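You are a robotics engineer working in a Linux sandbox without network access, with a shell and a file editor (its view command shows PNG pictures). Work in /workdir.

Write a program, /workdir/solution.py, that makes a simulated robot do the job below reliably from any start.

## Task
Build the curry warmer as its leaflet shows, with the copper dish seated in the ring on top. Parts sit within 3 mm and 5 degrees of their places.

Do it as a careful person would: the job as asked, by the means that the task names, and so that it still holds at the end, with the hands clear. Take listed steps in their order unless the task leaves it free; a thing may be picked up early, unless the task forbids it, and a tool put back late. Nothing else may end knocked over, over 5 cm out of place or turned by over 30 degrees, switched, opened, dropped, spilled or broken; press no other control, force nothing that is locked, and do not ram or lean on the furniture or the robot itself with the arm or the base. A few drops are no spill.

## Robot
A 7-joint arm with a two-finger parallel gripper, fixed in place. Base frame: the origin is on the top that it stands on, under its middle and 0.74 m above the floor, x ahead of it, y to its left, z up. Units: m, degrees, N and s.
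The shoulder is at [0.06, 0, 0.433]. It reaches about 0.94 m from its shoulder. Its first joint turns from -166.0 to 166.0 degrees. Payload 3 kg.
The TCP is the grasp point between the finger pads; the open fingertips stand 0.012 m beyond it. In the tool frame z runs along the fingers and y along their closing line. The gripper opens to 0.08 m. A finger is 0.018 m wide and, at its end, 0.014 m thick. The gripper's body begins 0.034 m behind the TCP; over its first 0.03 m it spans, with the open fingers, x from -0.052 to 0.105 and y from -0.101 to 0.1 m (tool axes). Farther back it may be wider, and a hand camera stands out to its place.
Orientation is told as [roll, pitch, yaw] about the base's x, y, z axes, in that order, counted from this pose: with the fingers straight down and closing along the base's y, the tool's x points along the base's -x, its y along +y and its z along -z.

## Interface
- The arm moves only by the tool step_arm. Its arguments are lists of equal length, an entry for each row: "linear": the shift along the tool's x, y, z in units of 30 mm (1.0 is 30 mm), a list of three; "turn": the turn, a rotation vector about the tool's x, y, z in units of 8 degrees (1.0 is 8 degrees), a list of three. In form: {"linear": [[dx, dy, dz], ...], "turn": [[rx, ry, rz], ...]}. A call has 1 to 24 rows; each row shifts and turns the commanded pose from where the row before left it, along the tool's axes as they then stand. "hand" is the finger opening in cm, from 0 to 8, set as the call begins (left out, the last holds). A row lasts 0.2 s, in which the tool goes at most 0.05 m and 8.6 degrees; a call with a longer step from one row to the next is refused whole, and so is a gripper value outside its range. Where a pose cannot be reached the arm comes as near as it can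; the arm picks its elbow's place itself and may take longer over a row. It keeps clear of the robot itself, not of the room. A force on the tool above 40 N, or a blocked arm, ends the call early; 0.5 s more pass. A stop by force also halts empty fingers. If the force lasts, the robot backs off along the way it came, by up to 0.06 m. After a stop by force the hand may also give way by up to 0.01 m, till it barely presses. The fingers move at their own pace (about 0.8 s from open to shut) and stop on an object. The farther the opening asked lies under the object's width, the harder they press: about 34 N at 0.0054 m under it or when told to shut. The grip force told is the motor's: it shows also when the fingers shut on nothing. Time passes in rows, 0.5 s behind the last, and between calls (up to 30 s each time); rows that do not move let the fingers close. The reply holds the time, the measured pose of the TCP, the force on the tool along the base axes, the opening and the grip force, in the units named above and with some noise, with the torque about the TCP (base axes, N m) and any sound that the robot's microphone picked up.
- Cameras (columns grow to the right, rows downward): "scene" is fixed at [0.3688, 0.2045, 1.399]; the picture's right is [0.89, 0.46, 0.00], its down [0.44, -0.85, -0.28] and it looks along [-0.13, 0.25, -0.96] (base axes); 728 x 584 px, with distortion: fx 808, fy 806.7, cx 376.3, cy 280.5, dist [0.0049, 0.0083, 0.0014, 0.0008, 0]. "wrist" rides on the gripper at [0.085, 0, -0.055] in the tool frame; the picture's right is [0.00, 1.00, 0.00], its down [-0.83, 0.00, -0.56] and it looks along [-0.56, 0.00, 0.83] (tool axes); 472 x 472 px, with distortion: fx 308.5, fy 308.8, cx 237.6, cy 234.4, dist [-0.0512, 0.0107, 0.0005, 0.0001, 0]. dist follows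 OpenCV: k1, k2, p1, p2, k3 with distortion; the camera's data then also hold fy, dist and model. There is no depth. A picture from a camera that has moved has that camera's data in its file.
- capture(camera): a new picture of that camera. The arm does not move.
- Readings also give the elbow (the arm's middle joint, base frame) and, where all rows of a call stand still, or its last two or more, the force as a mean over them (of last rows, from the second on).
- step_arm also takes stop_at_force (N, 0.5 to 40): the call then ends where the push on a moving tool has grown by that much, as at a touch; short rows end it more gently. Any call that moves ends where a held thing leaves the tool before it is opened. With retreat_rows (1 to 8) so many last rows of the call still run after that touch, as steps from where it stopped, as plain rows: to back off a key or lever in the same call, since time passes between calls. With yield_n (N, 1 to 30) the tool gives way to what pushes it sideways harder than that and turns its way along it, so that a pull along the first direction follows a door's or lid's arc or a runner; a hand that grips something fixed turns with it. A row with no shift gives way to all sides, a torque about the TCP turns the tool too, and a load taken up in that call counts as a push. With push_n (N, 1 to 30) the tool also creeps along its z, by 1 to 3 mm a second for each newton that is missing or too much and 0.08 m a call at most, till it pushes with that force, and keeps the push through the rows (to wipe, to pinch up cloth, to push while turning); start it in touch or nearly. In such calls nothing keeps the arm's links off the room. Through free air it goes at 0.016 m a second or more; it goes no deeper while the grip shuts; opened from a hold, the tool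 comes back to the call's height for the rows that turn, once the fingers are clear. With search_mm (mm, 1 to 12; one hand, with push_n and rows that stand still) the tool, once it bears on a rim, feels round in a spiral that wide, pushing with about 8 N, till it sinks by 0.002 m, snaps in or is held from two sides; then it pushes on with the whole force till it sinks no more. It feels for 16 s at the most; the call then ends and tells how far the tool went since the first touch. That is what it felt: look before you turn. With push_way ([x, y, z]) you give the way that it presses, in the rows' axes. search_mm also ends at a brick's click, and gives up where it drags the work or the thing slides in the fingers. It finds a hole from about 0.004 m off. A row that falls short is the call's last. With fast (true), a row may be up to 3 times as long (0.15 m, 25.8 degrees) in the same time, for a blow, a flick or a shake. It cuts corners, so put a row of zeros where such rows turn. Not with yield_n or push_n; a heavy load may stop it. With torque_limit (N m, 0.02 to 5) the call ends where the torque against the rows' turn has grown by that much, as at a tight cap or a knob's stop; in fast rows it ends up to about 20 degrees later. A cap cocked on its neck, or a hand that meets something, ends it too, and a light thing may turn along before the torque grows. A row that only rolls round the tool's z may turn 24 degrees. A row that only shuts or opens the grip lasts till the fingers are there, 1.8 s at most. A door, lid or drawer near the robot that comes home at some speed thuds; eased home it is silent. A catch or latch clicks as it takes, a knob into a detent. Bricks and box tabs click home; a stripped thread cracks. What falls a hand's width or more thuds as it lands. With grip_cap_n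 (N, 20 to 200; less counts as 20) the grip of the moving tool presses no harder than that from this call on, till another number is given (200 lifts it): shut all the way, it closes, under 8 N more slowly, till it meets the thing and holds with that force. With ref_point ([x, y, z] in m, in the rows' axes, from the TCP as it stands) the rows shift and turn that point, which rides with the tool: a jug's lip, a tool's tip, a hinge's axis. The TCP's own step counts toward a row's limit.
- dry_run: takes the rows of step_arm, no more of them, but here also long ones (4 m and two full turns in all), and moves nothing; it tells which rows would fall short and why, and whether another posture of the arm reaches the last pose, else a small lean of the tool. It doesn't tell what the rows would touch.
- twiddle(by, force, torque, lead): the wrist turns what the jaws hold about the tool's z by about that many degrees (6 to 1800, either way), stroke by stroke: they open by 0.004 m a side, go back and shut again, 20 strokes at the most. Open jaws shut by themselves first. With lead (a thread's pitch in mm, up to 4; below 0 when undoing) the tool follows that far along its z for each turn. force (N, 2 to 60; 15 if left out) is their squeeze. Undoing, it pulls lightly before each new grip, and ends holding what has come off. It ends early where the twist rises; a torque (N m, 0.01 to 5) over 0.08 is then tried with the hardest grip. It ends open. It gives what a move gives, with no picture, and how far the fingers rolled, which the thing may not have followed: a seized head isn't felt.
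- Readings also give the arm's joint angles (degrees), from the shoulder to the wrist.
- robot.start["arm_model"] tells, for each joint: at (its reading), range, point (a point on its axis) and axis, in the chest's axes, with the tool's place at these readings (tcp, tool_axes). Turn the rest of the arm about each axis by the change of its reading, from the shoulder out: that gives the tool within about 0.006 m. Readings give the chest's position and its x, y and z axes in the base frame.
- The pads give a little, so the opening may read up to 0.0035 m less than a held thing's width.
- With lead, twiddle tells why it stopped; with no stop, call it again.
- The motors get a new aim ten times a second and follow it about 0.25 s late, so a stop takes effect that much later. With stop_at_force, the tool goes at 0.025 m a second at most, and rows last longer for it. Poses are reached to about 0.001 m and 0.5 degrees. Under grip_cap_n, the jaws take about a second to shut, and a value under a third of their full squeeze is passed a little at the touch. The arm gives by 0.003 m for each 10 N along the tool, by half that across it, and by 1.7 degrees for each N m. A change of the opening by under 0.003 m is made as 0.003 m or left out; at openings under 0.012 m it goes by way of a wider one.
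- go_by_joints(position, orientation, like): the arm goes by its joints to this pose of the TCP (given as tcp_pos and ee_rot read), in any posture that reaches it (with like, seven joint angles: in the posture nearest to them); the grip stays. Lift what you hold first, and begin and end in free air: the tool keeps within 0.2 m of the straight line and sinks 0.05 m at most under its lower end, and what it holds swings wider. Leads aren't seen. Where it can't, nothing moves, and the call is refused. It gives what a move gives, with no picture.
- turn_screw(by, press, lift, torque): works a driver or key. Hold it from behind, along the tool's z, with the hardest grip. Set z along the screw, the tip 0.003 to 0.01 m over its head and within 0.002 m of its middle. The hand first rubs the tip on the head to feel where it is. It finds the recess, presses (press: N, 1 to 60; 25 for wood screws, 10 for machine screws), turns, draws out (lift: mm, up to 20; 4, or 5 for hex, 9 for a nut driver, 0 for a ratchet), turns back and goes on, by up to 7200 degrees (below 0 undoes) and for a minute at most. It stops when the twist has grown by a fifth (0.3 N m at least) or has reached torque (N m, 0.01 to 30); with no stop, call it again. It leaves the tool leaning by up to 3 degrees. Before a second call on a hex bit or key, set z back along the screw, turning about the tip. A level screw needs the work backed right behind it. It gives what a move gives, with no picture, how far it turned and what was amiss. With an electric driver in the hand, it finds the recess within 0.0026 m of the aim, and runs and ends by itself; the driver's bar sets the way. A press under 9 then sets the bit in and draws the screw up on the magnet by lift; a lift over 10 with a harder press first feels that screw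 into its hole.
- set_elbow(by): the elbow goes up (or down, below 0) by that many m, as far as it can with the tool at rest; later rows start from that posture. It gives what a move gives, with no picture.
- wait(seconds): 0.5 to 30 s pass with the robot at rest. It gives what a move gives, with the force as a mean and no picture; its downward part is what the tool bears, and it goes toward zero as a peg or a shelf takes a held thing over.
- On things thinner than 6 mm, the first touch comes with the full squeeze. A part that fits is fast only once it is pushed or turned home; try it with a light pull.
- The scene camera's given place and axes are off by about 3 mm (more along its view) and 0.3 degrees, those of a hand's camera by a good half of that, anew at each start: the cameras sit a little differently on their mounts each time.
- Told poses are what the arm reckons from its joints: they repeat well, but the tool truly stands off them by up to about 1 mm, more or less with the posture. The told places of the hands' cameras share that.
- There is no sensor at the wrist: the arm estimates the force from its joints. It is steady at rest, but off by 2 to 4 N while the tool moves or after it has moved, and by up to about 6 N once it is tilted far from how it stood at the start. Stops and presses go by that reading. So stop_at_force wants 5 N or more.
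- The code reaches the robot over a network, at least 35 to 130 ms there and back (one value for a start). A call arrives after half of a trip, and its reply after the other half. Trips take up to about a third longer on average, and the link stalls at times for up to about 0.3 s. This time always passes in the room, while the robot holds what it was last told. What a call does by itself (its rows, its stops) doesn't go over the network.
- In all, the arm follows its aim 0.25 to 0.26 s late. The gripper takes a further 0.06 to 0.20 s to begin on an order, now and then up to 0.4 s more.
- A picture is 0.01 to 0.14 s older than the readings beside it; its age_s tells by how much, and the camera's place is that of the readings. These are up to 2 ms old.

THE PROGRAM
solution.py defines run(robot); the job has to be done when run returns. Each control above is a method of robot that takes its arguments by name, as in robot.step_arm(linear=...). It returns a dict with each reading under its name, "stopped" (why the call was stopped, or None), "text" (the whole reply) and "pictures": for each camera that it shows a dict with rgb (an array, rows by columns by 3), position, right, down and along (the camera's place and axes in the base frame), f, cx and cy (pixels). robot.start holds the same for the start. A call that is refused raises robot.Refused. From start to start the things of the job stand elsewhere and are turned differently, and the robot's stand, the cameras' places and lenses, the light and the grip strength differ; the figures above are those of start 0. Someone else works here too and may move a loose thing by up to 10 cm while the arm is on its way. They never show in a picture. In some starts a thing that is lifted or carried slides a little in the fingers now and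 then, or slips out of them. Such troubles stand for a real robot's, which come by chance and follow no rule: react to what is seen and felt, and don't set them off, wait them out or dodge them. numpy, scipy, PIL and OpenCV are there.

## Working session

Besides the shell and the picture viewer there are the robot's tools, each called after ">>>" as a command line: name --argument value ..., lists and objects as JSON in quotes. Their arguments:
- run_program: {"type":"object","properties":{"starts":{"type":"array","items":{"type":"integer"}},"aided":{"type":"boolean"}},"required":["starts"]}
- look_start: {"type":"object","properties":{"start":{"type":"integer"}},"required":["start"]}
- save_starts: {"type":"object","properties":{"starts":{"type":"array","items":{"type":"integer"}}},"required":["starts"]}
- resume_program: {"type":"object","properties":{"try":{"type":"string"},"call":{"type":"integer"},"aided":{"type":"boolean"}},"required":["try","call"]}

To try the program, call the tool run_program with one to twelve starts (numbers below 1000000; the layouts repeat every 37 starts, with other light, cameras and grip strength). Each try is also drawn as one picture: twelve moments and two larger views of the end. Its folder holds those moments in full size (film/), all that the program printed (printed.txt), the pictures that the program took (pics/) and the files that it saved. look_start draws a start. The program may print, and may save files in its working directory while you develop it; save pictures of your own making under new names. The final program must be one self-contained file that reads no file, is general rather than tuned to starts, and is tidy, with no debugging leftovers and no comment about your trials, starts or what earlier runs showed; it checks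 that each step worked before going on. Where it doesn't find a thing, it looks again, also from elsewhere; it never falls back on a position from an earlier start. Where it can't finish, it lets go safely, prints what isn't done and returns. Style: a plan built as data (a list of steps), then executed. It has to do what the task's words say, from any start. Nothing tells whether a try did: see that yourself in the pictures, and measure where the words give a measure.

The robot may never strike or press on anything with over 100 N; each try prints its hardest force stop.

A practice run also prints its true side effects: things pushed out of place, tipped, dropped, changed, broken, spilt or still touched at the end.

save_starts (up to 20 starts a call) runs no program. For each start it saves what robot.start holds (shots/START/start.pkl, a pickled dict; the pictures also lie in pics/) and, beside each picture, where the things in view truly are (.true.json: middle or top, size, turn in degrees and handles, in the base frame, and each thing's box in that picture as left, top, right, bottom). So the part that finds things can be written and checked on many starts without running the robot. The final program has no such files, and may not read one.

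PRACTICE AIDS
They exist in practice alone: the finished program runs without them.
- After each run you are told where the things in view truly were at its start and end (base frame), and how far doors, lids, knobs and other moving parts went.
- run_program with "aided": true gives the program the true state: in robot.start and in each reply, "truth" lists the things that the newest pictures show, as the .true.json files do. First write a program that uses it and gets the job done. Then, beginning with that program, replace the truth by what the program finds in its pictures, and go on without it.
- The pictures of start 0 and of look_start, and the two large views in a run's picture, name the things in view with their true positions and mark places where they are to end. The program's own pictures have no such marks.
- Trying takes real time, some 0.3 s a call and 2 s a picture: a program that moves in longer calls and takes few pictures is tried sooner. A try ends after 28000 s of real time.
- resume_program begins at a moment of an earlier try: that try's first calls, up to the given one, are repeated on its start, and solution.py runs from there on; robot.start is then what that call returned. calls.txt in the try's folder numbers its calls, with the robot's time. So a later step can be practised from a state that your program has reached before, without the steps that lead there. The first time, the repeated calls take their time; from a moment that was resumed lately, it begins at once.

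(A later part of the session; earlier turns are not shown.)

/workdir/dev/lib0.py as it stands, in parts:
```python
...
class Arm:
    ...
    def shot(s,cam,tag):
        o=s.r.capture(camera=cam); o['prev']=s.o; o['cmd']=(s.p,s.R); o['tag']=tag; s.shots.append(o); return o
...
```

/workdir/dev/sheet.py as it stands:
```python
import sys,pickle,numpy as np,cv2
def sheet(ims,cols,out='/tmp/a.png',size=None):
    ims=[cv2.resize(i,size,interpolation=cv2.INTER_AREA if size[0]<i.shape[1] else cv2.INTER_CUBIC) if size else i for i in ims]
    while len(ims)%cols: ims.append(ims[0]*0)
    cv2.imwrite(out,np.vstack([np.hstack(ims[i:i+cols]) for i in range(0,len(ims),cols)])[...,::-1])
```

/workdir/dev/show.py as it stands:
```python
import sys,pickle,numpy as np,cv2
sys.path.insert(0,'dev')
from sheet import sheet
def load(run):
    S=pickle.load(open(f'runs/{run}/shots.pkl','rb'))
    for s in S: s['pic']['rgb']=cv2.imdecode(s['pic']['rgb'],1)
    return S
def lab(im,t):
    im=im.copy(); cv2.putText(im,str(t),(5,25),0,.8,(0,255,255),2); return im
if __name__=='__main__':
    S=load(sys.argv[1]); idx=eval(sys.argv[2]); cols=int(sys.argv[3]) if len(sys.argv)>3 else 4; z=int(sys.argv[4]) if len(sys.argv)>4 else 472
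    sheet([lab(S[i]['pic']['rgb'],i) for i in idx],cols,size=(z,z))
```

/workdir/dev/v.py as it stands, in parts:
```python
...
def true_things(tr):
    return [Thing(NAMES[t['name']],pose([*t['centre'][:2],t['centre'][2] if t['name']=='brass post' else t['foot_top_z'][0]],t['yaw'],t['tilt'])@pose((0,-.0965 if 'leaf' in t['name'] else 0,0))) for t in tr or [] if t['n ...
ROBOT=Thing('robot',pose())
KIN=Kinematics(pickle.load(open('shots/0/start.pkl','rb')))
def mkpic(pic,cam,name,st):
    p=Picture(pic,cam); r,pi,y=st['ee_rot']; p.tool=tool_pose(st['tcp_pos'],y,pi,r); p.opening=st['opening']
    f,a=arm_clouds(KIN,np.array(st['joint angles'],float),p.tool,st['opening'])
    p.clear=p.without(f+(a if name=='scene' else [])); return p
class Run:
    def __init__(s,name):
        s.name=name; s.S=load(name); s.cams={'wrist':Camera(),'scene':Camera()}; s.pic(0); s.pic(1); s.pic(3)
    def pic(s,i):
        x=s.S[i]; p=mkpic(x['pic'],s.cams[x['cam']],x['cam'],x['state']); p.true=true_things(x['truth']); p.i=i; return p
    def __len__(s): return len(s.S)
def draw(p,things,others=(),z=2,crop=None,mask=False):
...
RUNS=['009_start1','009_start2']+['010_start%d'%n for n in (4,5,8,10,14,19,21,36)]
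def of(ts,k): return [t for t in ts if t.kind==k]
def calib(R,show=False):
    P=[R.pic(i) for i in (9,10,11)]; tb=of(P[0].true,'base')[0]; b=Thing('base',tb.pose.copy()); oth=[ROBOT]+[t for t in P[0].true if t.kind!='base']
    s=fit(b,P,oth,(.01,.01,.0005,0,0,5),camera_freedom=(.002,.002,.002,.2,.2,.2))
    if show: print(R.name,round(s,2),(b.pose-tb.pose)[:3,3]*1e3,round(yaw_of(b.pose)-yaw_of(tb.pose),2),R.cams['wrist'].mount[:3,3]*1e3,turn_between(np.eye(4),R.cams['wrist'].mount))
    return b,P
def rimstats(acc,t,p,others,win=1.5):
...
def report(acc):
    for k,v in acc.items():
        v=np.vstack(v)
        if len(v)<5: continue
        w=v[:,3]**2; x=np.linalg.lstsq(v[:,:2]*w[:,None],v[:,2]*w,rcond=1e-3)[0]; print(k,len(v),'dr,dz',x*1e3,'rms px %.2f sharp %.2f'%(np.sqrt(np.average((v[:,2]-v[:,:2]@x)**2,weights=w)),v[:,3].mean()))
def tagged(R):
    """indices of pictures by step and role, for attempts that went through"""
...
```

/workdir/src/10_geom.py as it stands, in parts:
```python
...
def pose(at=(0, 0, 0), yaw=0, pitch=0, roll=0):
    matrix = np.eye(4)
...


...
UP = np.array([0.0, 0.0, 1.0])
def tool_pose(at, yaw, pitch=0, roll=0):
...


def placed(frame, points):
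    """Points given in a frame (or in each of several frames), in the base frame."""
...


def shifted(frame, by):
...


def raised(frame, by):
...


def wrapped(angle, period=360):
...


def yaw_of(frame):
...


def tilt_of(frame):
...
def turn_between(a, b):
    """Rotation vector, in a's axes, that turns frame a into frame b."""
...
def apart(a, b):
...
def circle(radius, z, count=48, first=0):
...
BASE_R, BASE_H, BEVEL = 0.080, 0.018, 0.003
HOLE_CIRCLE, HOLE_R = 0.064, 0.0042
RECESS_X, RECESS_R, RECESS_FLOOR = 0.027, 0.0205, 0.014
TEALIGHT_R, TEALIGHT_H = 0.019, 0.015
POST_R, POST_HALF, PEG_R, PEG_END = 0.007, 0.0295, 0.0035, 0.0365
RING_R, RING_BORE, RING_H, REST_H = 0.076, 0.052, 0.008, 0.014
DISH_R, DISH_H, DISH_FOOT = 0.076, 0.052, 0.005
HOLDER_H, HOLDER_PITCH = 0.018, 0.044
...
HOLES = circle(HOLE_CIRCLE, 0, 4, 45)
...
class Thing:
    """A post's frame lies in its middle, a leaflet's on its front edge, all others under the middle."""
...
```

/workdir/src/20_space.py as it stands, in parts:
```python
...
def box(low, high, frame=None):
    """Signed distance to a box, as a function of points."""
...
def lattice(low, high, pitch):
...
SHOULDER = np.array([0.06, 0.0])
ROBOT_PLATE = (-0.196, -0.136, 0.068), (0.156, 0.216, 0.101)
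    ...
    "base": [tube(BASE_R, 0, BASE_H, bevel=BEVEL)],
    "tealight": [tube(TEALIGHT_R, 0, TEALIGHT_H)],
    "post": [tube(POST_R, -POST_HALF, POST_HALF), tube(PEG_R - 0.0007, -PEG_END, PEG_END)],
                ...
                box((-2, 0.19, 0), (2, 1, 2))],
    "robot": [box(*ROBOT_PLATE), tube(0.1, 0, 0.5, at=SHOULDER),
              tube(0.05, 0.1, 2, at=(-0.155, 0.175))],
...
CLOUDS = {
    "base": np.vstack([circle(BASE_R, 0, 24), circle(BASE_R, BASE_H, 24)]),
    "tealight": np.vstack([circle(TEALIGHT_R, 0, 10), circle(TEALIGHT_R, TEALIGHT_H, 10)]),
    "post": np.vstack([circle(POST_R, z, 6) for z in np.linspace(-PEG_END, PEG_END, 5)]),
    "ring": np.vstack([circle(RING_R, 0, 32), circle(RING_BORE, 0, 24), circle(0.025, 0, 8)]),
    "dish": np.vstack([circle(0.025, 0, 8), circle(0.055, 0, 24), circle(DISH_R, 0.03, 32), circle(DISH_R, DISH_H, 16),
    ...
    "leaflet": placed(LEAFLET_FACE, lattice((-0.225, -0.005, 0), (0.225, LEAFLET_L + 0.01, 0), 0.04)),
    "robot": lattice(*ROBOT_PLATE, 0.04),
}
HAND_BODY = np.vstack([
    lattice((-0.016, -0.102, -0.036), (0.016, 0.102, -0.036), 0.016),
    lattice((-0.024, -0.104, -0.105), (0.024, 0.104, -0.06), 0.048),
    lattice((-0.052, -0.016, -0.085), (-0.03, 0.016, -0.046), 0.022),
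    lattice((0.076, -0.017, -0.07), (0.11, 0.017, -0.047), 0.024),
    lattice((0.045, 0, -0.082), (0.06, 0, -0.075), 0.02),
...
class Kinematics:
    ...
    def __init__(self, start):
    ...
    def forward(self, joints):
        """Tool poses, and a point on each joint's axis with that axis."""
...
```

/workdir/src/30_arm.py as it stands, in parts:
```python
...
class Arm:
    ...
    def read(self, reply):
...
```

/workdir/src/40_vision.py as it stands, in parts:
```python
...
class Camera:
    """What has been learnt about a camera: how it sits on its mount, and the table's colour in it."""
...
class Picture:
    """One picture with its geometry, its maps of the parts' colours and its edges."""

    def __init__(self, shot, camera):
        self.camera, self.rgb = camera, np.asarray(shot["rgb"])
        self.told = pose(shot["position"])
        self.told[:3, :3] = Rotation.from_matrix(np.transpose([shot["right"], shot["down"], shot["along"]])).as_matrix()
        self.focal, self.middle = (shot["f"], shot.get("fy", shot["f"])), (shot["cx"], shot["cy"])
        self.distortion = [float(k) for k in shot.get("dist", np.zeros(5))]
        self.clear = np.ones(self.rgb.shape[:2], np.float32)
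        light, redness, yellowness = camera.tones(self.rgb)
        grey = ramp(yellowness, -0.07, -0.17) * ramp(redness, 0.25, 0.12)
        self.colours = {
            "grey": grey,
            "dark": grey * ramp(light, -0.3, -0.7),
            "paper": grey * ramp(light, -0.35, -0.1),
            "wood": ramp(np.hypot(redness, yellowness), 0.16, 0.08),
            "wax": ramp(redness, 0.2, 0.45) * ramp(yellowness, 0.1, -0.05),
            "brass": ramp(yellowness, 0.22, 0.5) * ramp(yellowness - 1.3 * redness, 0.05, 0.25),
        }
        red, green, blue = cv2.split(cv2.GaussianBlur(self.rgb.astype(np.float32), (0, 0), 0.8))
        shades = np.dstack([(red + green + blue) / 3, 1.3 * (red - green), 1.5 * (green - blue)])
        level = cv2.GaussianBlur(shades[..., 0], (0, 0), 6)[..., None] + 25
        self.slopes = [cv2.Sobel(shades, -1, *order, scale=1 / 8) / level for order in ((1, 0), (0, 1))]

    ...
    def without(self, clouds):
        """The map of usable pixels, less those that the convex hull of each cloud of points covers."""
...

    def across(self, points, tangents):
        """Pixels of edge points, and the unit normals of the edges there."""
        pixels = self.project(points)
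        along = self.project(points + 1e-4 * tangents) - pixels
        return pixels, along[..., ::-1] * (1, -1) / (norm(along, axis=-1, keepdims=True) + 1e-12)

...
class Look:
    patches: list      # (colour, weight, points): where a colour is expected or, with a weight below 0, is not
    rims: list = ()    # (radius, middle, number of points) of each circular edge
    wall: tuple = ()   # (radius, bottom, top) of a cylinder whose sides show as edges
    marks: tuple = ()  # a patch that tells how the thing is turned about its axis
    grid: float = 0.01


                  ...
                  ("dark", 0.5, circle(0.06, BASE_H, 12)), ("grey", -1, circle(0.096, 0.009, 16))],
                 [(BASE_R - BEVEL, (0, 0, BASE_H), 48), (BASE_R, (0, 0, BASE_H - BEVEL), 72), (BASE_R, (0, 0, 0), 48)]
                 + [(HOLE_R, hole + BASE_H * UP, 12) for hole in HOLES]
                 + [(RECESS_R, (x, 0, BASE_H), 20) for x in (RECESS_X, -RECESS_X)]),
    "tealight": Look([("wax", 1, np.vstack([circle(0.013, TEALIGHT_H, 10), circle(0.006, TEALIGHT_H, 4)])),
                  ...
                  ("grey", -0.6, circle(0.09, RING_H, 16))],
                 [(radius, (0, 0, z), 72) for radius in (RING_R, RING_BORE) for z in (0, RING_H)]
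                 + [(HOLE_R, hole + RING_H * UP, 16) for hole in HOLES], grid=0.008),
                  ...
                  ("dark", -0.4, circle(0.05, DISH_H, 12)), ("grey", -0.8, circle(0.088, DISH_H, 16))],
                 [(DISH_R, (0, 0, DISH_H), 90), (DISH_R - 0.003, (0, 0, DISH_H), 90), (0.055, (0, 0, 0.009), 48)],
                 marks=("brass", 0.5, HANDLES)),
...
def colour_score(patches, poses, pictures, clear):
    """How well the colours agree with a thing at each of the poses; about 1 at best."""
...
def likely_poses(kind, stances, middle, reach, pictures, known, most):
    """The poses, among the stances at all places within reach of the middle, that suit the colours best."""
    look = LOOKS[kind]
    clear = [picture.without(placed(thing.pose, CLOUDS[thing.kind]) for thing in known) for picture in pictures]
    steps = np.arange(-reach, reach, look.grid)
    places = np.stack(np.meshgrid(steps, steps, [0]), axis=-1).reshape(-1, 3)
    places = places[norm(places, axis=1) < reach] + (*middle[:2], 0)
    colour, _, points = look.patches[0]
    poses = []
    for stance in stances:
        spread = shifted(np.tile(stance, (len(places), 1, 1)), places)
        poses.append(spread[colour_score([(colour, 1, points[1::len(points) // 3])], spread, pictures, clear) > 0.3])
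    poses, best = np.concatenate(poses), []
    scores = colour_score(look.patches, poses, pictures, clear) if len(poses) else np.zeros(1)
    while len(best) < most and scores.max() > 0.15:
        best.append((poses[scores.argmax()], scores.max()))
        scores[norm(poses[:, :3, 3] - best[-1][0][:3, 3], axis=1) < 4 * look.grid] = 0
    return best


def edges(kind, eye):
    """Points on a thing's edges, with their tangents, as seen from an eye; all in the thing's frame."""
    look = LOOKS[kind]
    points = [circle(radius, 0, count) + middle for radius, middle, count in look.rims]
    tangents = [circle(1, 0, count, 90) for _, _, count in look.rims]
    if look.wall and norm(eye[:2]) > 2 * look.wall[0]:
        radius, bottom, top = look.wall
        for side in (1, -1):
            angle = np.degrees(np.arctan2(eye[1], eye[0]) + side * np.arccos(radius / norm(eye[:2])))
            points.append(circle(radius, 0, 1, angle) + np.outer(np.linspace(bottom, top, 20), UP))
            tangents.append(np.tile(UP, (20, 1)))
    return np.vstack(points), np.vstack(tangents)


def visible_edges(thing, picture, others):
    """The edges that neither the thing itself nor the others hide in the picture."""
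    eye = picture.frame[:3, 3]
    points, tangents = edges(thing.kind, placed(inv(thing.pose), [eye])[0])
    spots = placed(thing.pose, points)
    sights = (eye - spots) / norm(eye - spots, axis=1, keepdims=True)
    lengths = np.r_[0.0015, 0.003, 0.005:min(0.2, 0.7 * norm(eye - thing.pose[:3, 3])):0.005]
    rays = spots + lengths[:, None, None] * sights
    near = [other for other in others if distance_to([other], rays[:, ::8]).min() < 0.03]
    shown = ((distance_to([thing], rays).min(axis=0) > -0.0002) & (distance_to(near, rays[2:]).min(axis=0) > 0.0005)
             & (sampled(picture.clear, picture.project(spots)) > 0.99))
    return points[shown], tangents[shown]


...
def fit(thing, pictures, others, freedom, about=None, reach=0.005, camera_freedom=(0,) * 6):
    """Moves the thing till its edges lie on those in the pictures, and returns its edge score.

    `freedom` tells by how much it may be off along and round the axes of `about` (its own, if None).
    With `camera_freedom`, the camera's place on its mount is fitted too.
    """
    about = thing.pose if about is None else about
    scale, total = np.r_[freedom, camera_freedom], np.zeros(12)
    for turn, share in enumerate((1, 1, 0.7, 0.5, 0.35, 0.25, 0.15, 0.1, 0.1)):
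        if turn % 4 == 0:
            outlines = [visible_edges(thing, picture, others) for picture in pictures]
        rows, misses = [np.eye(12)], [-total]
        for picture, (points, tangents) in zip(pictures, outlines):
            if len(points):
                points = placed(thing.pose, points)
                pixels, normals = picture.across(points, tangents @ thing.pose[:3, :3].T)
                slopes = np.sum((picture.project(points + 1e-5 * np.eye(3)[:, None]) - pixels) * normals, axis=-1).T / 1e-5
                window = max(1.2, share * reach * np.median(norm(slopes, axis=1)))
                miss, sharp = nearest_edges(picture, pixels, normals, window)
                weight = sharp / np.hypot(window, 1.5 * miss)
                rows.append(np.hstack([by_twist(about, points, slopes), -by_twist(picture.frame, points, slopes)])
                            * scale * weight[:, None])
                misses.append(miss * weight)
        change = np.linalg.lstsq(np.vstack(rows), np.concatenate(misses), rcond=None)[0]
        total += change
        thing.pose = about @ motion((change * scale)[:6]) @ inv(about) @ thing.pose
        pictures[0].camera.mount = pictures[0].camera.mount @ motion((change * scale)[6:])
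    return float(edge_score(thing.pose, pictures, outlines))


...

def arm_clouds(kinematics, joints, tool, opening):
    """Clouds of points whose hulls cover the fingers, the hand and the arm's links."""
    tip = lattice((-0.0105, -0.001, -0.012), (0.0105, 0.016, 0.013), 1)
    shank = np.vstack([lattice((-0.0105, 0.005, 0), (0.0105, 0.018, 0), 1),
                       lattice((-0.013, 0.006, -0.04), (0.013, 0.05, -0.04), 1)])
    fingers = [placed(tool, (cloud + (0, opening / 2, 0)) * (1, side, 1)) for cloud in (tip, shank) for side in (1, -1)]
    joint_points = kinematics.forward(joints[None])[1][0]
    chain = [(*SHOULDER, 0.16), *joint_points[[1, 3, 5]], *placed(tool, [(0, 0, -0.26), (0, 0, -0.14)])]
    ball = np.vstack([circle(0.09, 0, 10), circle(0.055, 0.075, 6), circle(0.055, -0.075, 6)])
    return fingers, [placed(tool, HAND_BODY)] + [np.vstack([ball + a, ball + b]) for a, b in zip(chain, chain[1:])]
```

View /tmp/a.png

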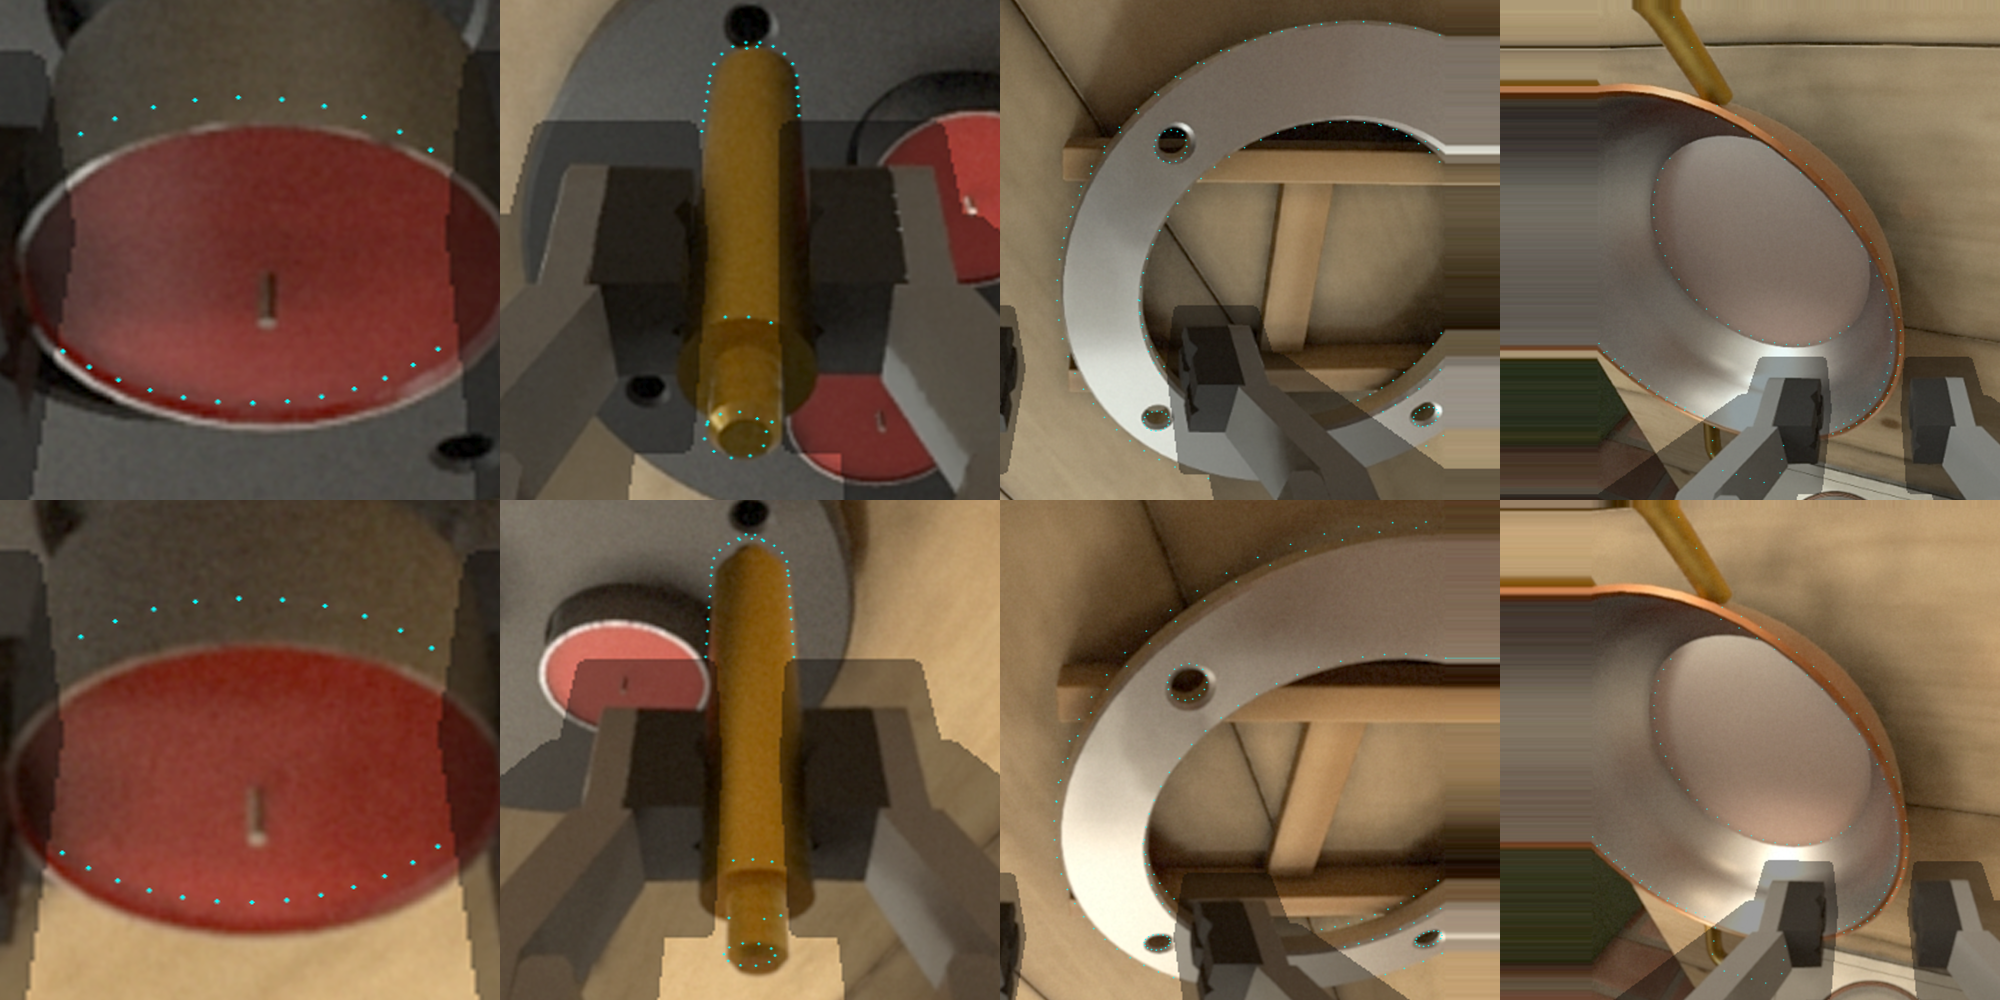

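```bash
cd /workdir && python - <<'E'
s=open('src/20_space.py').read()
s=s.replace('''    "robot": [box(*ROBOT''','''    "finger": [box((-0.0095, 0.0015, -0.009), (0.0095, 0.015, 0.012)),
               box((-0.011, 0.003, -0.06), (0.011, 0.02, 0), pose(roll=22))],
    "robot": [box(*ROBOT''')
s=s.replace('''    "robot": lattice(*ROBOT_PLATE, 0.04),
''','''    "finger": np.vstack([lattice((-0.009, 0, -0.009), (0.009, 0.014, 0.011), 1),
                         lattice((-0.012, 0.012, -0.04), (0.012, 0.04, -0.04), 1)]),
    "robot": lattice(*ROBOT_PLATE, 0.04),
''')
open('src/20_space.py','w').write(s)
s=open('src/40_vision.py').read()
s=s.replace('''    def __init__(self, shot, camera):
        self.camera, self.rgb = camera, np.asarray(shot["rgb"])
''','''    def __init__(self, shot, camera, tool, opening):
        self.camera, self.rgb = camera, np.asarray(shot["rgb"])
        self.fingers = [Thing("finger", tool @ pose(yaw=yaw) @ pose((0, opening / 2, 0))) for yaw in (0, 180)]
''')
s=s.replace('''    def across(self''','''    def beside(self, things):
        """The map of pixels that show neither the arm nor one of the things."""
        return self.without(placed(thing.pose, CLOUDS[thing.kind]) for thing in [*things, *self.fingers])

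    def across(self''')
s=s.replace("[picture.without(placed(thing.pose, CLOUDS[thing.kind]) for thing in known) for picture in pictures]","[picture.beside(known) for picture in pictures]")
s=s.replace("near = [other for other in others if distance_to","near = [other for other in [*others, *picture.fingers] if distance_to")
s=s.replace("0.005:min(0.2, 0.7 * norm(eye - thing.pose[:3, 3])):0.005]","0.005:min(0.2, 0.7 * norm(eye - thing.pose[:3, 3])):0.004]")
a=s.index('def arm_clouds')
s=s[:a]+'''def arm_clouds(kinematics, joints, tool):
    """Clouds of points whose hulls cover the hand and the arm's links."""
    joint_points = kinematics.forward(joints[None])[1][0]
    chain = [(*SHOULDER, 0.16), *joint_points[[1, 3, 5]], *placed(tool, [(0, 0, -0.26), (0, 0, -0.14)])]
    ball = np.vstack([circle(0.09, 0, 10), circle(0.055, 0.075, 6), circle(0.055, -0.075, 6)])
    return [placed(tool, HAND_BODY)] + [np.vstack([ball + a, ball + b]) for a, b in zip(chain, chain[1:])]


'''
s=s.replace("""    wall: tuple = ()  ""","""    bulge: tuple = ()  # (radius, height) of the rims among which the outer contour runs
    wall: tuple = ()  """)
s=s.replace("""[(BASE_R - BEVEL, (0, 0, BASE_H), 48), (BASE_R, (0, 0, BASE_H - BEVEL), 72), (BASE_R, (0, 0, 0), 48)]
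                 + [(HOLE_R, hole + BASE_H * UP, 12) for hole in HOLES]
                 + [(RECESS_R, (x, 0, BASE_H), 20) for x in (RECESS_X, -RECESS_X)]),""","""[(HOLE_R, hole + (BASE_H - 0.001) * UP, 12) for hole in HOLES]
                 + [(RECESS_R, (x, 0, BASE_H - 0.001), 20) for x in (RECESS_X, -RECESS_X)],
                 bulge=((BASE_R, 0), (BASE_R, BASE_H - BEVEL), (BASE_R - BEVEL, BASE_H))),""")
s=s.replace("[(radius, (0, 0, z), 72) for radius in (RING_R, RING_BORE) for z in (0, RING_H)]","[(radius, (0, 0, RING_H), 72) for radius in (RING_R, RING_BORE)]")
s=s.replace('''    if look.wall and''','''    if look.bulge:
        rims = np.array([circle(radius, z, 120) for radius, z in look.bulge])
        shadows = eye + (rims - eye) * eye[2] / (eye[2] - rims[..., 2:])
        points.append(rims[np.sum(shadows * circle(1, 0, 120), axis=-1).argmax(axis=0), np.arange(120)])
        tangents.append(circle(1, 0, 120, 90))
    if look.wall and''')
open('src/40_vision.py','w').write(s)
s=open('dev/v.py').read()
a=s.index('def mkpic'); b=s.index('class Run')
s=s[:a]+'''def mkpic(pic,cam,name,st):
    r,pi,y=st['ee_rot']; tool=tool_pose(st['tcp_pos'],y,pi,r); p=Picture(pic,cam,tool,st['opening']); p.tool=tool; p.opening=st['opening']
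    if name=='scene': p.clear=p.without(arm_clouds(KIN,np.array(st['joint angles'],float),tool))
    return p
'''+s[b:]
s=s.replace("(.002,.002,.002,.2,.2,.2)","(.002,.002,.002,.05,.05,.05)").replace("(.01,.01,.0005,0,0,5)","(.01,.01,.0002,0,0,5)")
open('dev/v.py','w').write(s)
E
cat > /tmp/q.py <<'E'
exec(open('dev/v.py').read())
acc={}; M=[]
for r in RUNS:
    R=Run(r); b,P=calib(R); M.append(np.r_[R.cams['wrist'].mount[:3,3]*1e3,turn_between(np.eye(4),R.cams['wrist'].mount),b.pose[2,3]*1e3])
    for p in P: rimstats(acc,b,p,[])
    for n,k,I in tagged(R):
        P=[R.pic(I[x]) for x in ('over','near','grip')]; t=min(of(P[1].true,k),key=lambda t:apart(t.pose,P[2].tool)); oth=[o for o in P[1].true if o is not t]
        if k in('dish','ring','tealight'): P=P[:2]
        fit(t,P,oth,(.003,.003,0,0,0,2),reach=.002)
        for p in P: rimstats(acc,t,p,oth,2)
print(np.mean(M,0),np.std(M,0)); report(acc)
E
python /tmp/q.py
```

```text
[ 0.28  0.39  0.34  0.01 -0.   -0.    0.09] [1.09 1.36 1.83 0.01 0.01 0.   0.07]
('base', 4.2, 17.0) 1440 dr,dz [-0.1  -0.57] rms px 0.87 sharp 0.84
('base', 20.5, 17.0) 1200 dr,dz [-0.04 -0.53] rms px 0.81 sharp 0.75
('tealight', 18.5, 15.0) 1520 dr,dz [-0.06  0.07] rms px 0.57 sharp 0.91
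('post', 7.0, 29.5) 2108 dr,dz [-0.07 -0.48] rms px 1.00 sharp 0.73
('post', 7.0, -29.5) 1169 dr,dz [-0.22  0.42] rms px 0.89 sharp 0.70
('post', 2.8, 36.5) 1140 dr,dz [-0.25 -0.11] rms px 1.43 sharp 0.73
('post', 'wall') 4422 dr,dz [-0.19 -0.  ] rms px 1.11 sharp 0.75
('ring', 76.0, 8.0) 980 dr,dz [-0.44 -0.7 ] rms px 1.32 sharp 0.76
('ring', 52.0, 8.0) 1103 dr,dz [-0.04  0.  ] rms px 1.08 sharp 0.84
('ring', 4.2, 8.0) 1118 dr,dz [ 0.23 -0.36] rms px 1.26 sharp 0.82
('dish', 76.0, 52.0) 1080 dr,dz [0.13 0.04] rms px 1.27 sharp 0.84
('dish', 73.0, 52.0) 1145 dr,dz [0.7  0.78] rms px 1.64 sharp 0.63
('dish', 55.0, 9.0) 555 dr,dz [0.   1.18] rms px 1.36 sharp 0.64
```

```bash
cd /workdir && python - <<'E'
s=open('src/10_geom.py').read()
s=s.replace("0.007, 0.0295, 0.0035, 0.0365","0.0069, 0.029, 0.0033, 0.0365").replace("0.027, 0.0205, 0.014","0.027, 0.0205, 0.013").replace("0.076, 0.052, 0.005","0.076, 0.052, 0.006").replace("0.076, 0.052, 0.008, 0.014","0.0757, 0.052, 0.0078, 0.014")
open('src/10_geom.py','w').write(s)
s=open('src/40_vision.py').read()
s=s.replace("BASE_H - 0.001","BASE_H - 0.0015").replace("(DISH_R - 0.003, (0, 0, DISH_H), 90), (0.055, (0, 0, 0.009), 48)","(0.055, (0, 0, 0.01), 48)")
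open('src/40_vision.py','w').write(s)
E
cat > /tmp/q.py <<'E'
exec(open('dev/v.py').read())
ST={'leaflet':[pose(yaw=y) for y in range(0,360,6)],'base':[pose()],'dish':[pose()],'ring':[pose((0,0,REST_H))],'tealight':[pose()],'post':[pose((0,0,.047))]}
ims=[]; T={}
for n in range(37):
    st=pickle.load(open(f'shots/{n}/start.pkl','rb')); p=mkpic(st['pictures']['scene'],Camera(),'scene',st)
    tr=json.load(open(f'shots/{n}/pics/000_scene.true.json')); tr=true_things(tr if isinstance(tr,list) else tr['things'])
    known=[ROBOT]; line=f'{n:2d}'; found=[]
    for k,cnt in (('leaflet',1),('base',1),('dish',1),('ring',1),('tealight',2),('post',4)):
        t0=time.time(); c=likely_poses(k,ST[k],SHOULDER,.95,[p],known,cnt+1); T[k]=time.time()-t0
        line+=f' {k[0].upper()}:'+','.join('%d%s'%(100*s,'' if min([apart(q,t.pose) for t in of(tr,k)]+[9])<.02 else '?' if not of(tr,k) else 'x') for q,s in c)
        new=[Thing(k,q) for q,s in c[:cnt]]; found+=new
        if k in('leaflet','base','dish'): known+=new
    print(line); ims.append(lab(draw(p,found,z=1,mask=True),n))
print(T); pickle.dump(ims,open('/tmp/ims.pkl','wb'))
E
python /tmp/q.py
```

```text
 0 L:88?,58? B:97,62x D:93,67x R:100,40x T:100,100,41x P:85,82,78,78,58x
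 1 L:94?,65? B:99,73x D:84,72x R:78,31x T:100,100,16x P:93,82,82,77,47x
 2 L:71x,69x B:100,65x D:96,57x R:35x,31x T:100,100,26x P:90,89,84,79,41x
 3 L:68,66x B:81,70x D:89,60x R:29x,27x T:100 P:84,81,81x,79,76
 4 L:86,73x B:100,70x D:93,41x R:64,45x T:100,100,23 P:87x,82,80,79,77
 5 L:93,83x B:99,77x D:84,57x R:100,34x T:100,100,39x P:87,85x,81,78,77
 6 L:86,70x B:99,70x D:88,64x R:100,28x T:100,100,48x P:83,81,77,74,26
 7 L:70x,57x B:100,66x D:89,57x R:37x,36x T:100,34x,28x P:81,77,72,62x,49x
 8 L:82?,62? B:98,83x D:79,66x R:99,37x T:100,97,24x P:70x,63,62x,62,61
 9 L:77?,59? B:65x,55x D:60x,56x R:49?,41? T:100,47x,16x P:75x,74x,72x,46x
10 L:97?,71? B:99,69x D:87,64x R:100,33x T:100,100,40x P:86,82,79x,74,73
11 L:87?,64? B:100,66x D:89,57x R:99,31x T:100,99,45x P:85,81x,76,76,70
12 L:87?,72? B:100,75x D:95,54x R:99,41x T:100,51x,22x P:92,84,83x,78,53x
13 L:70,59x B:100,69x D:89,47x R:35,28x T:100,100 P:86,85,80,79x,78
14 L:97?,72? B:100,73x D:96,68x R:100,36x T:100,100,48x P:91,81,80,79x,77x
15 L:92,74x B:99,71x D:90,65x R:100,60x T:100,100,54x P:88,88,87,85,53x
16 L:98?,62? B:69x,66x D:90,66x R:100,34x T:100,100,53x P:93,87x,84,83x,81
17 L:84?,58? B:99,82x D:78,63x R:100,37x T:99,98,43x P:75,75,66,66x,62
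18 L:70,67x B:99,65x D:89,60x R:100,33x T:100,100,44x P:91,78,76x,76,75
19 L:79?,68? B:87,79x D:78,57x R:100,36x T:100,99,40x P:87,85,84,83,82
20 L:96?,71? B:100,62x D:96,58x R:100,45x T:99,98,45x P:88,85,84,25x,17
21 L:83?,70? B:85,33x D:95,61x R:96,36x T:99,99,34x P:77,76,76,72x,71x
22 L:79x,78 B:100,73x D:82,60x R:57,42x T:100,99,44x P:90,89,85,84,74x
23 L:95?,61? B:100,70x D:88,65x R:100,39x T:100,99,38x P:88,85,81x,77,76x
24 L:91?,61? B:99,76x D:97,57x R:100,38x T:100,100,47x P:89,88x,87x,84,77
25 L:86?,62? B:100,83x D:79,73x R:98,38x T:99,94,70x P:89x,82,80,76,75
26 L:77?,55? B:100,70x D:91,70x R:32x,32x T:100,20 P:90,82,79,76x,66x
27 L:85?,75? B:100,76x D:93,60x R:98,39x T:100,98,47x P:94x,86x,82x,51x,44x
28 L:99?,59? B:99,72x D:97,62x R:100,35x T:100,100,35x P:84,80,76,76,63x
29 L:94?,71? B:100,65x D:91,76x R:100,39x T:100,99,49x P:92,89,89x,83,81
30 L:96,69x B:97,68x D:89,58x R:99,47x T:100,98,37x P:94x,88,85,82,76
31 L:85?,84? B:100,69x D:88,71x R:100,40x T:100,99,54x P:89x,86,80,79x,70
32 L:90?,62? B:99,72x D:94,63x R:100,32x T:100,100,62x P:91,87,86,86,60x
33 L:91?,79? B:100,76x D:82,57x R:98,30x T:100,98,21 P:92,91,87,83,83x
34 L:96,69x B:99,69x D:91,58x R:100,41x T:100,100,50x P:87,87,86,77,71x
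35 L:83?,73? B:99,63x D:89,50x R:92,35x T:100,99,23x P:89,83,83,78,49x
36 L:90?,74? B:98,34x D:66x,57x R:57x,44x T:99,61x,38x P:72,62x,61,60,54
{'leaflet': 0.6657993793487549, 'base': 0.021956443786621094, 'dish': 0.020390033721923828, 'ring': 0.031252145767211914, 'tealight': 0.04070281982421875, 'post': 0.036533355712890625}
```

```bash
cd /workdir && python -c "
import sys; sys.path.insert(0,'dev')
from show import *
ims=pickle.load(open('/tmp/ims.pkl','rb')); sheet([ims[i] for i in (2,7,22,31,33,36)],3,size=(660,530))"
```

```text
(no output)
```

View /tmp/a.png

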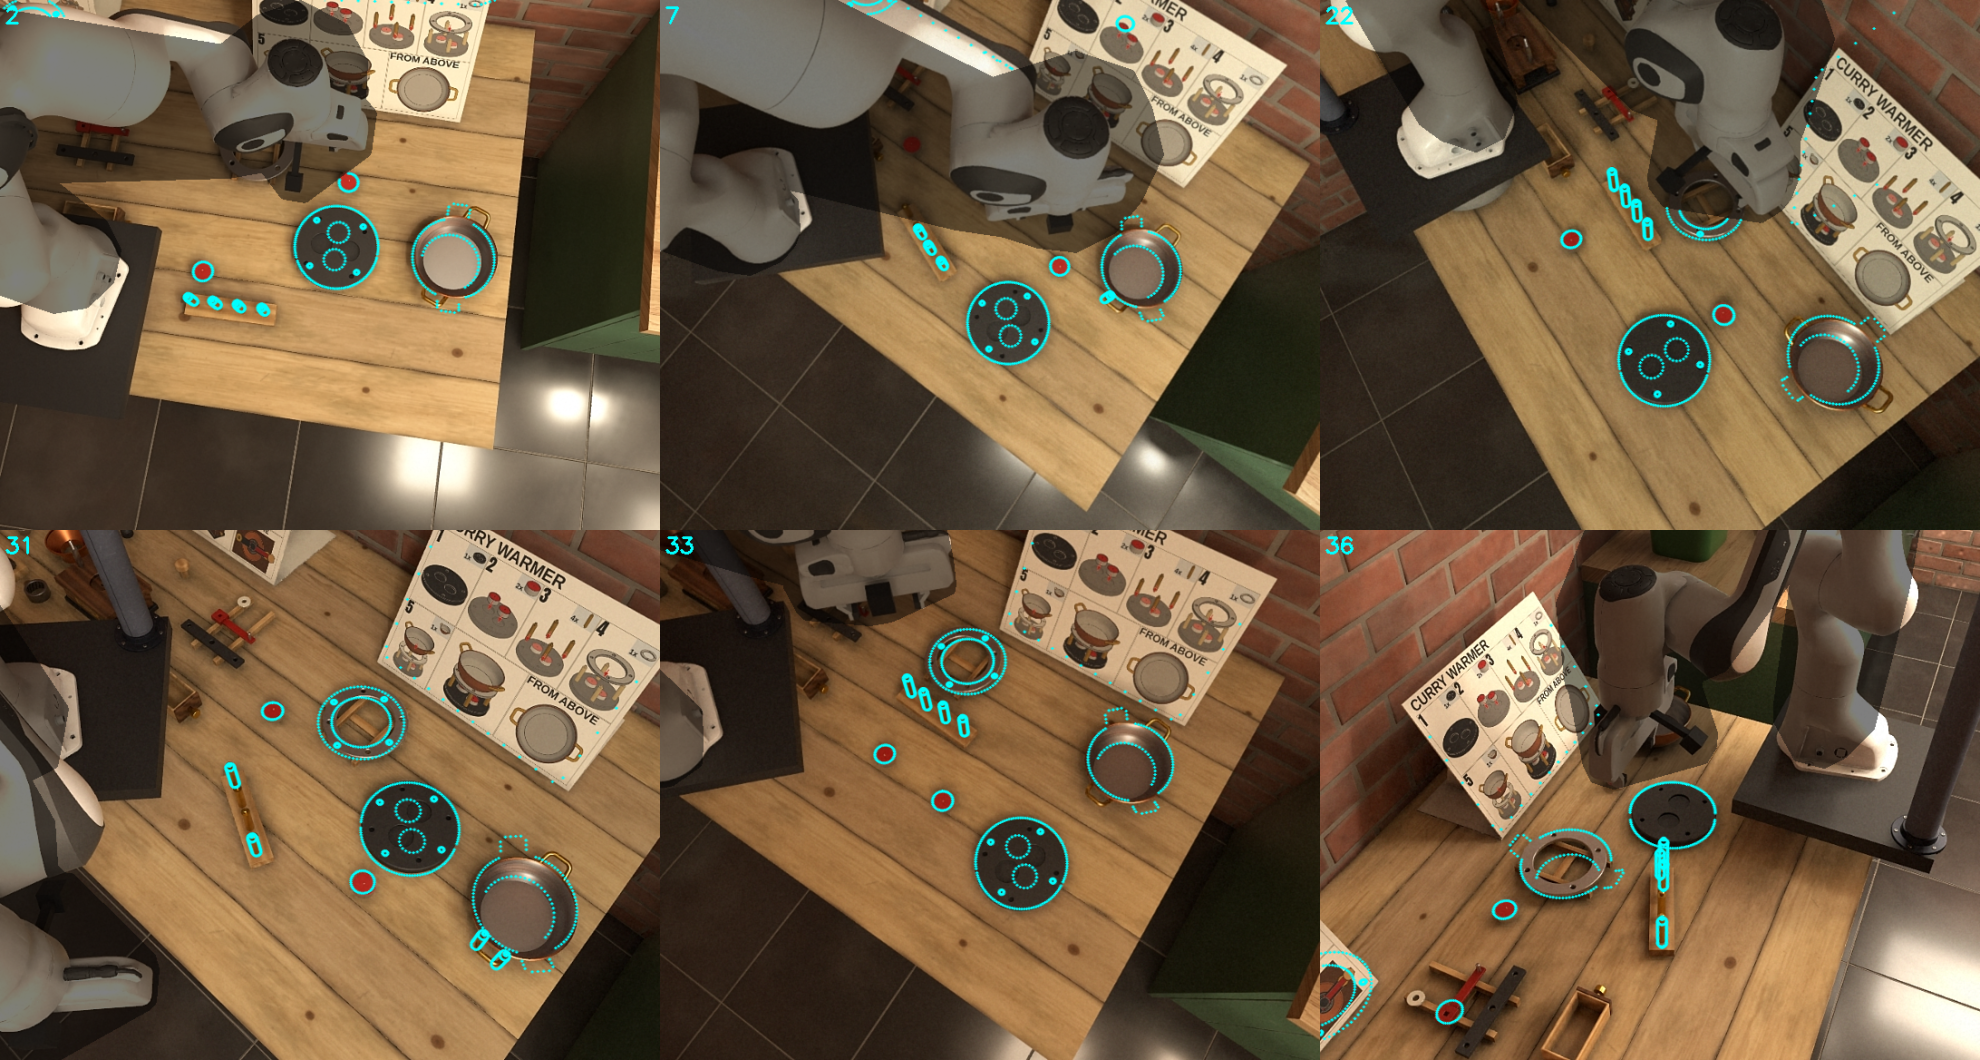

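```bash
cd /workdir && cat > dev/t_inhand.py <<'E'
exec(open('dev/v.py').read())
rng=np.random.default_rng(0); E={}; ims=[]
FREE={'tealight':(.002,.001,.002,1,2,0),'post':(.002,.001,.002,.5,.5,0),'ring':(.002,.001,.002,2,2,2),'dish':(.002,.001,.002,2,2,0)}
for r in RUNS:
    R=Run(r); b0,P=calib(R)
    for n,k,I in tagged(R):
      if r=='010_start19' and k in('ring','dish'): continue
      for role in ('low',):
        p=R.pic(I[role]); tt=min(of(p.true,k),key=lambda t:apart(t.pose,p.tool)); tb=of(R.pic(I['low_s']).true+p.true+P[0].true,'base')[0]
        g=R.pic(I['grip']); t0=min(of(g.true+R.pic(I['near']).true,k),key=lambda t:apart(t.pose,g.tool)); start=shifted(p.tool@inv(g.tool)@t0.pose,rng.normal(0,.0005,3))
        oth=[o for o in p.true if o is not tt]; res=[]
        for d in (0,.003,.006,.009,.012,.015):
            t=Thing(k,raised(start,-d)); s=fit(t,[p],[],FREE[k],p.tool,.0025)
            c=colour_score(LOOKS[k].patches,t.pose,[p],[p.beside([])]); res.append((s,c,t))
        s,c,t=max(res,key=lambda x:x[0]+.1*x[1]-2*apart(x[2].pose,start))
        b=Thing('base',b0.pose.copy()); ob=[o for o in oth if o.kind!='base']+[t,ROBOT]; sb=fit(b,[p],ob,(.001,.001,.0005,0,0,.3),reach=.003)
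        e=(t.pose-tt.pose)[:3,3]*1e3; eb=(b.pose-tb.pose)[:3,3]*1e3
        tip=(placed(t.pose,[(0,0,-.036 if k=='post' else 0)])[0]-placed(pose(tt.pose[:3,3]),[(0,0,-.036 if k=='post' else 0)])[0])*1e3
        rel=(tip-eb)@pose(yaw=yaw_of(p.tool))[:3,:3]; dy=wrapped(yaw_of(t.pose)-yaw_of(tt.pose)) if k in('ring','dish') else 0
        E.setdefault(k,[]).append(np.r_[rel,tilt_of(t.pose)-tilt_of(tt.pose),dy,s,c,sb,len(visible_edges(b,p,ob)[0]),apart(b.pose,b0.pose)*1e3])
        if norm(rel[:2])>1.6 or abs(rel[2])>2: print(r,n,I[role],E[k][-1],eb); ims.append(lab(draw(p,[t,b],ob,z=2),r[4:]+n))
for k,v in E.items(): v=np.array(v); print(k,'mean',v.mean(0),'\n  std',v.std(0),'\n  min',v.min(0)[5:])
if ims: sheet(ims[:8],4,size=(500,500))
E
python dev/t_inhand.py
```

```text
010_start4 post 2 47 [-1.61  0.29 -0.03  0.41  0.    0.75  0.75  0.81 67.    0.17] [-1.19 -0.17  0.19]
010_start5 tealight 2 38 [ 1.82  0.82 -0.06  1.18  0.    0.9   0.72  0.83 97.    0.73] [0.33 1.27 0.28]
010_start5 top ring 88 [ 2.61  0.02 -2.04  1.09 -0.91  0.78  0.38  0.69 75.    0.4 ] [ 0.89  1.34 -0.03]
010_start5 copper dish 106 [-0.57  1.98  1.74  0.52  0.    0.78  0.39  0.58 76.    0.85] [0.98 1.82 0.26]
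010_start8 copper dish 87 [-0.39  2.37  1.41  0.61 -0.22  0.84  0.31  0.62 75.    0.46] [0.09 1.46 0.15]
010_start10 tealight 1 28 [  2.37  -0.5   -0.84   0.9    0.     0.9    0.95   0.81 107.     0.44] [-0.    0.48 -0.25]
010_start10 post 3 68 [ 1.08 -1.2  -0.58  0.21  0.    0.77  0.55  0.85 83.    0.68] [0.38 1.08 0.09]
010_start10 copper dish 98 [-0.28  2.16  1.28 -0.71 -1.03  0.78  0.47  0.61 76.    0.61] [0.35 1.   0.1 ]
010_start14 tealight 1 17 [ 2.34  0.44  0.39  0.51  0.    0.86  0.99  0.85 62.    0.2 ] [-2.28  0.49  0.15]
010_start14 copper dish 87 [-1.29  1.64  2.65  0.    1.04  0.84  0.38  0.54 66.    0.49] [-1.71  0.87  0.16]
010_start21 tealight 1 17 [ 2.29  0.15  0.86  1.    0.    0.9   0.36  0.78 69.    0.81] [0.96 0.46 0.58]
010_start36 top ring 77 [-0.81  0.82  3.4  -0.63 -0.03  0.81  0.25  0.8  67.    0.83] [-0.41 -0.51 -0.14]
010_start36 copper dish 87 [ 2.5   0.66 -0.16 -0.89 -0.98  0.84  0.43  0.55 57.    0.95] [-1.21  0.02  0.28]
tealight mean [ 0.92  0.08  0.69  0.85  0.    0.9   0.86  0.83 87.16  0.54] 
  std [ 0.74  0.57  0.55  0.44  0.    0.02  0.25  0.03 19.87  0.21] 
  min [ 0.86  0.03  0.75 62.    0.18]
post mean [-0.12  0.02 -0.54  0.23  0.    0.76  0.69  0.8  92.26  0.62] 
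  std [ 0.72  0.53  0.47  0.24  0.    0.03  0.24  0.05 21.78  0.29] 
  min [ 0.7  -0.    0.63 63.    0.17]
ring mean [-0.05 -0.24 -0.19  0.48 -0.44  0.78  0.33  0.79 70.89  0.55] 
  std [1.12 0.59 1.42 0.49 0.28 0.02 0.05 0.05 5.49 0.23] 
  min [ 0.74  0.25  0.69 57.    0.14]
dish mean [ 0.01  0.9   1.05 -0.07 -0.06  0.81  0.38  0.6  70.56  0.67] 
  std [1.04 1.11 0.8  0.56 0.65 0.04 0.08 0.04 6.47 0.19] 
  min [ 0.75  0.22  0.54 57.    0.46]
```

```bash
cd /workdir && sed -i 's/weight = sharp \/ np.hypot(window, 1.5 \* miss)/weight = 0.5 * sharp \/ np.hypot(window, 1.5 * miss)/' src/40_vision.py && sed -i "s/^FREE=.*/FREE={'tealight':(.0003,.001,.002,1,2,0),'post':(.001,.001,.002,.5,.3,0),'ring':(.001,.001,.002,2,1,1),'dish':(.001,.001,.002,2,2,0)}/; s/ims.append(lab(draw/k=='ring' and ims.append(lab(draw/; s/sheet(ims\[:8\],4,size=(500,500))/sheet(ims[:2],2)/" dev/t_inhand.py && python dev/t_inhand.py
```

```text
010_start4 tealight 1 17 [-2.66 -0.3   3.02  0.6   0.    0.89  1.    0.87 93.    0.41] [-1.67  0.01 -0.04]
010_start4 tealight 2 27 [ 1.66 -0.5   0.24  0.88  0.    0.9   0.84  0.79 95.    0.72] [-1.35  0.57  0.11]
010_start4 copper dish 94 [-2.11 -0.58  1.02 -0.05  0.32  0.79  0.23  0.63 75.    0.42] [-1.24  0.27  0.05]
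010_start5 tealight 1 17 [-1.93  0.92  2.38  0.8   0.    0.89  0.96  0.8  74.    0.84] [0.35 1.48 0.26]
010_start5 post 1 48 [-2.05  0.46  0.64  0.32  0.    0.74  0.8   0.75 79.    0.67] [0.89 1.63 0.15]
010_start5 copper dish 106 [ 0.15  1.96  1.33  0.6   0.02  0.78  0.4   0.59 75.    0.76] [0.89 1.73 0.1 ]
010_start8 copper dish 87 [ 0.2   2.38  1.2   0.66 -0.24  0.82  0.33  0.62 75.    0.43] [0.1  1.42 0.05]
010_start10 tealight 1 28 [  1.95  -0.56  -0.47   0.37   0.     0.89   0.95   0.8  107.     0.39] [-0.02  0.47 -0.24]
010_start10 tealight 2 38 [-2.05 -0.47  1.91  1.72  0.    0.87  0.87  0.88 93.    0.58] [0.17 0.95 0.4 ]
010_start10 post 3 68 [ 1.06 -1.23 -0.46  0.23  0.    0.76  0.53  0.85 83.    0.63] [0.31 1.07 0.07]
010_start10 copper dish 98 [ 0.1   2.07  1.11 -0.76 -1.03  0.77  0.48  0.61 75.    0.55] [0.29 0.97 0.03]
010_start14 tealight 1 17 [ 3.8   0.18 -0.49  1.06  0.    0.86  0.99  0.85 61.    0.18] [-2.25  0.49  0.03]
010_start14 post 1 37 [  2.03  -0.36  -1.85   0.11   0.     0.7    0.03   0.8  135.     0.31] [-2.09  0.92  0.06]
010_start14 post 2 47 [  1.35   0.9   -2.09   0.21   0.     0.75   0.74   0.75 101.     0.59] [-2.67  0.5   0.25]
010_start14 post 4 67 [  0.01  -0.07  -2.17   0.22   0.     0.74   0.68   0.83 101.     0.46] [-1.69  0.73 -0.01]
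010_start14 copper dish 87 [-0.39  1.39  2.18 -0.09  1.05  0.83  0.38  0.54 64.    0.42] [-1.81  0.88  0.04]
010_start19 tealight 1 17 [-1.89 -1.36  0.78  0.26  0.    0.59  1.    0.87 92.    0.46] [-2.34 -0.91  0.02]
010_start19 tealight 2 27 [-2.34 -1.49  2.75  0.27  0.    0.79  1.    0.84 67.    0.34] [-2.08 -1.03  0.26]
010_start21 tealight 1 17 [ 1.92  0.29  1.14  0.62  0.    0.9   0.36  0.78 69.    0.8 ] [1.02 0.5  0.53]
010_start21 post 2 47 [-1.67  0.14  0.    0.36  0.    0.7   0.82  0.83 70.    0.81] [1.19 1.64 0.26]
010_start21 copper dish 87 [-2.39 -0.42  2.1  -0.81 -0.18  0.72  0.32  0.65 75.    0.85] [1.12 1.76 0.11]
010_start36 top ring 77 [ 1.42  1.12  2.78 -1.37  2.52  0.61  0.23  0.8  67.    0.81] [-0.42 -0.52 -0.17]
010_start36 copper dish 87 [ 1.73 -0.41  0.71 -0.59 -0.95  0.82  0.48  0.56 57.    0.88] [-1.3  -0.09  0.09]
tealight mean [-0.1  -0.11  1.21  0.62  0.    0.87  0.86  0.83 86.95  0.5 ] 
  std [ 1.66  0.64  0.91  0.39  0.    0.08  0.25  0.03 19.63  0.2 ] 
  min [ 0.59  0.02  0.75 61.    0.14]
post mean [-0.01  0.02 -0.67  0.16  0.    0.76  0.69  0.8  92.26  0.54] 
  std [ 0.95  0.54  0.66  0.24  0.    0.03  0.23  0.05 21.85  0.27] 
  min [ 0.7   0.01  0.63 63.    0.13]
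ring mean [ 0.24 -0.29 -0.44  0.38 -0.02  0.75  0.33  0.79 70.78  0.46] 
  std [0.8  0.74 1.18 0.65 0.93 0.05 0.05 0.05 5.77 0.23] 
  min [ 0.61  0.23  0.68 56.    0.08]
dish mean [-0.3   0.75  1.29 -0.07 -0.06  0.8   0.39  0.6  70.44  0.6 ] 
  std [1.18 1.13 0.49 0.52 0.64 0.04 0.08 0.03 6.5  0.17] 
  min [ 0.72  0.23  0.54 57.    0.42]
```

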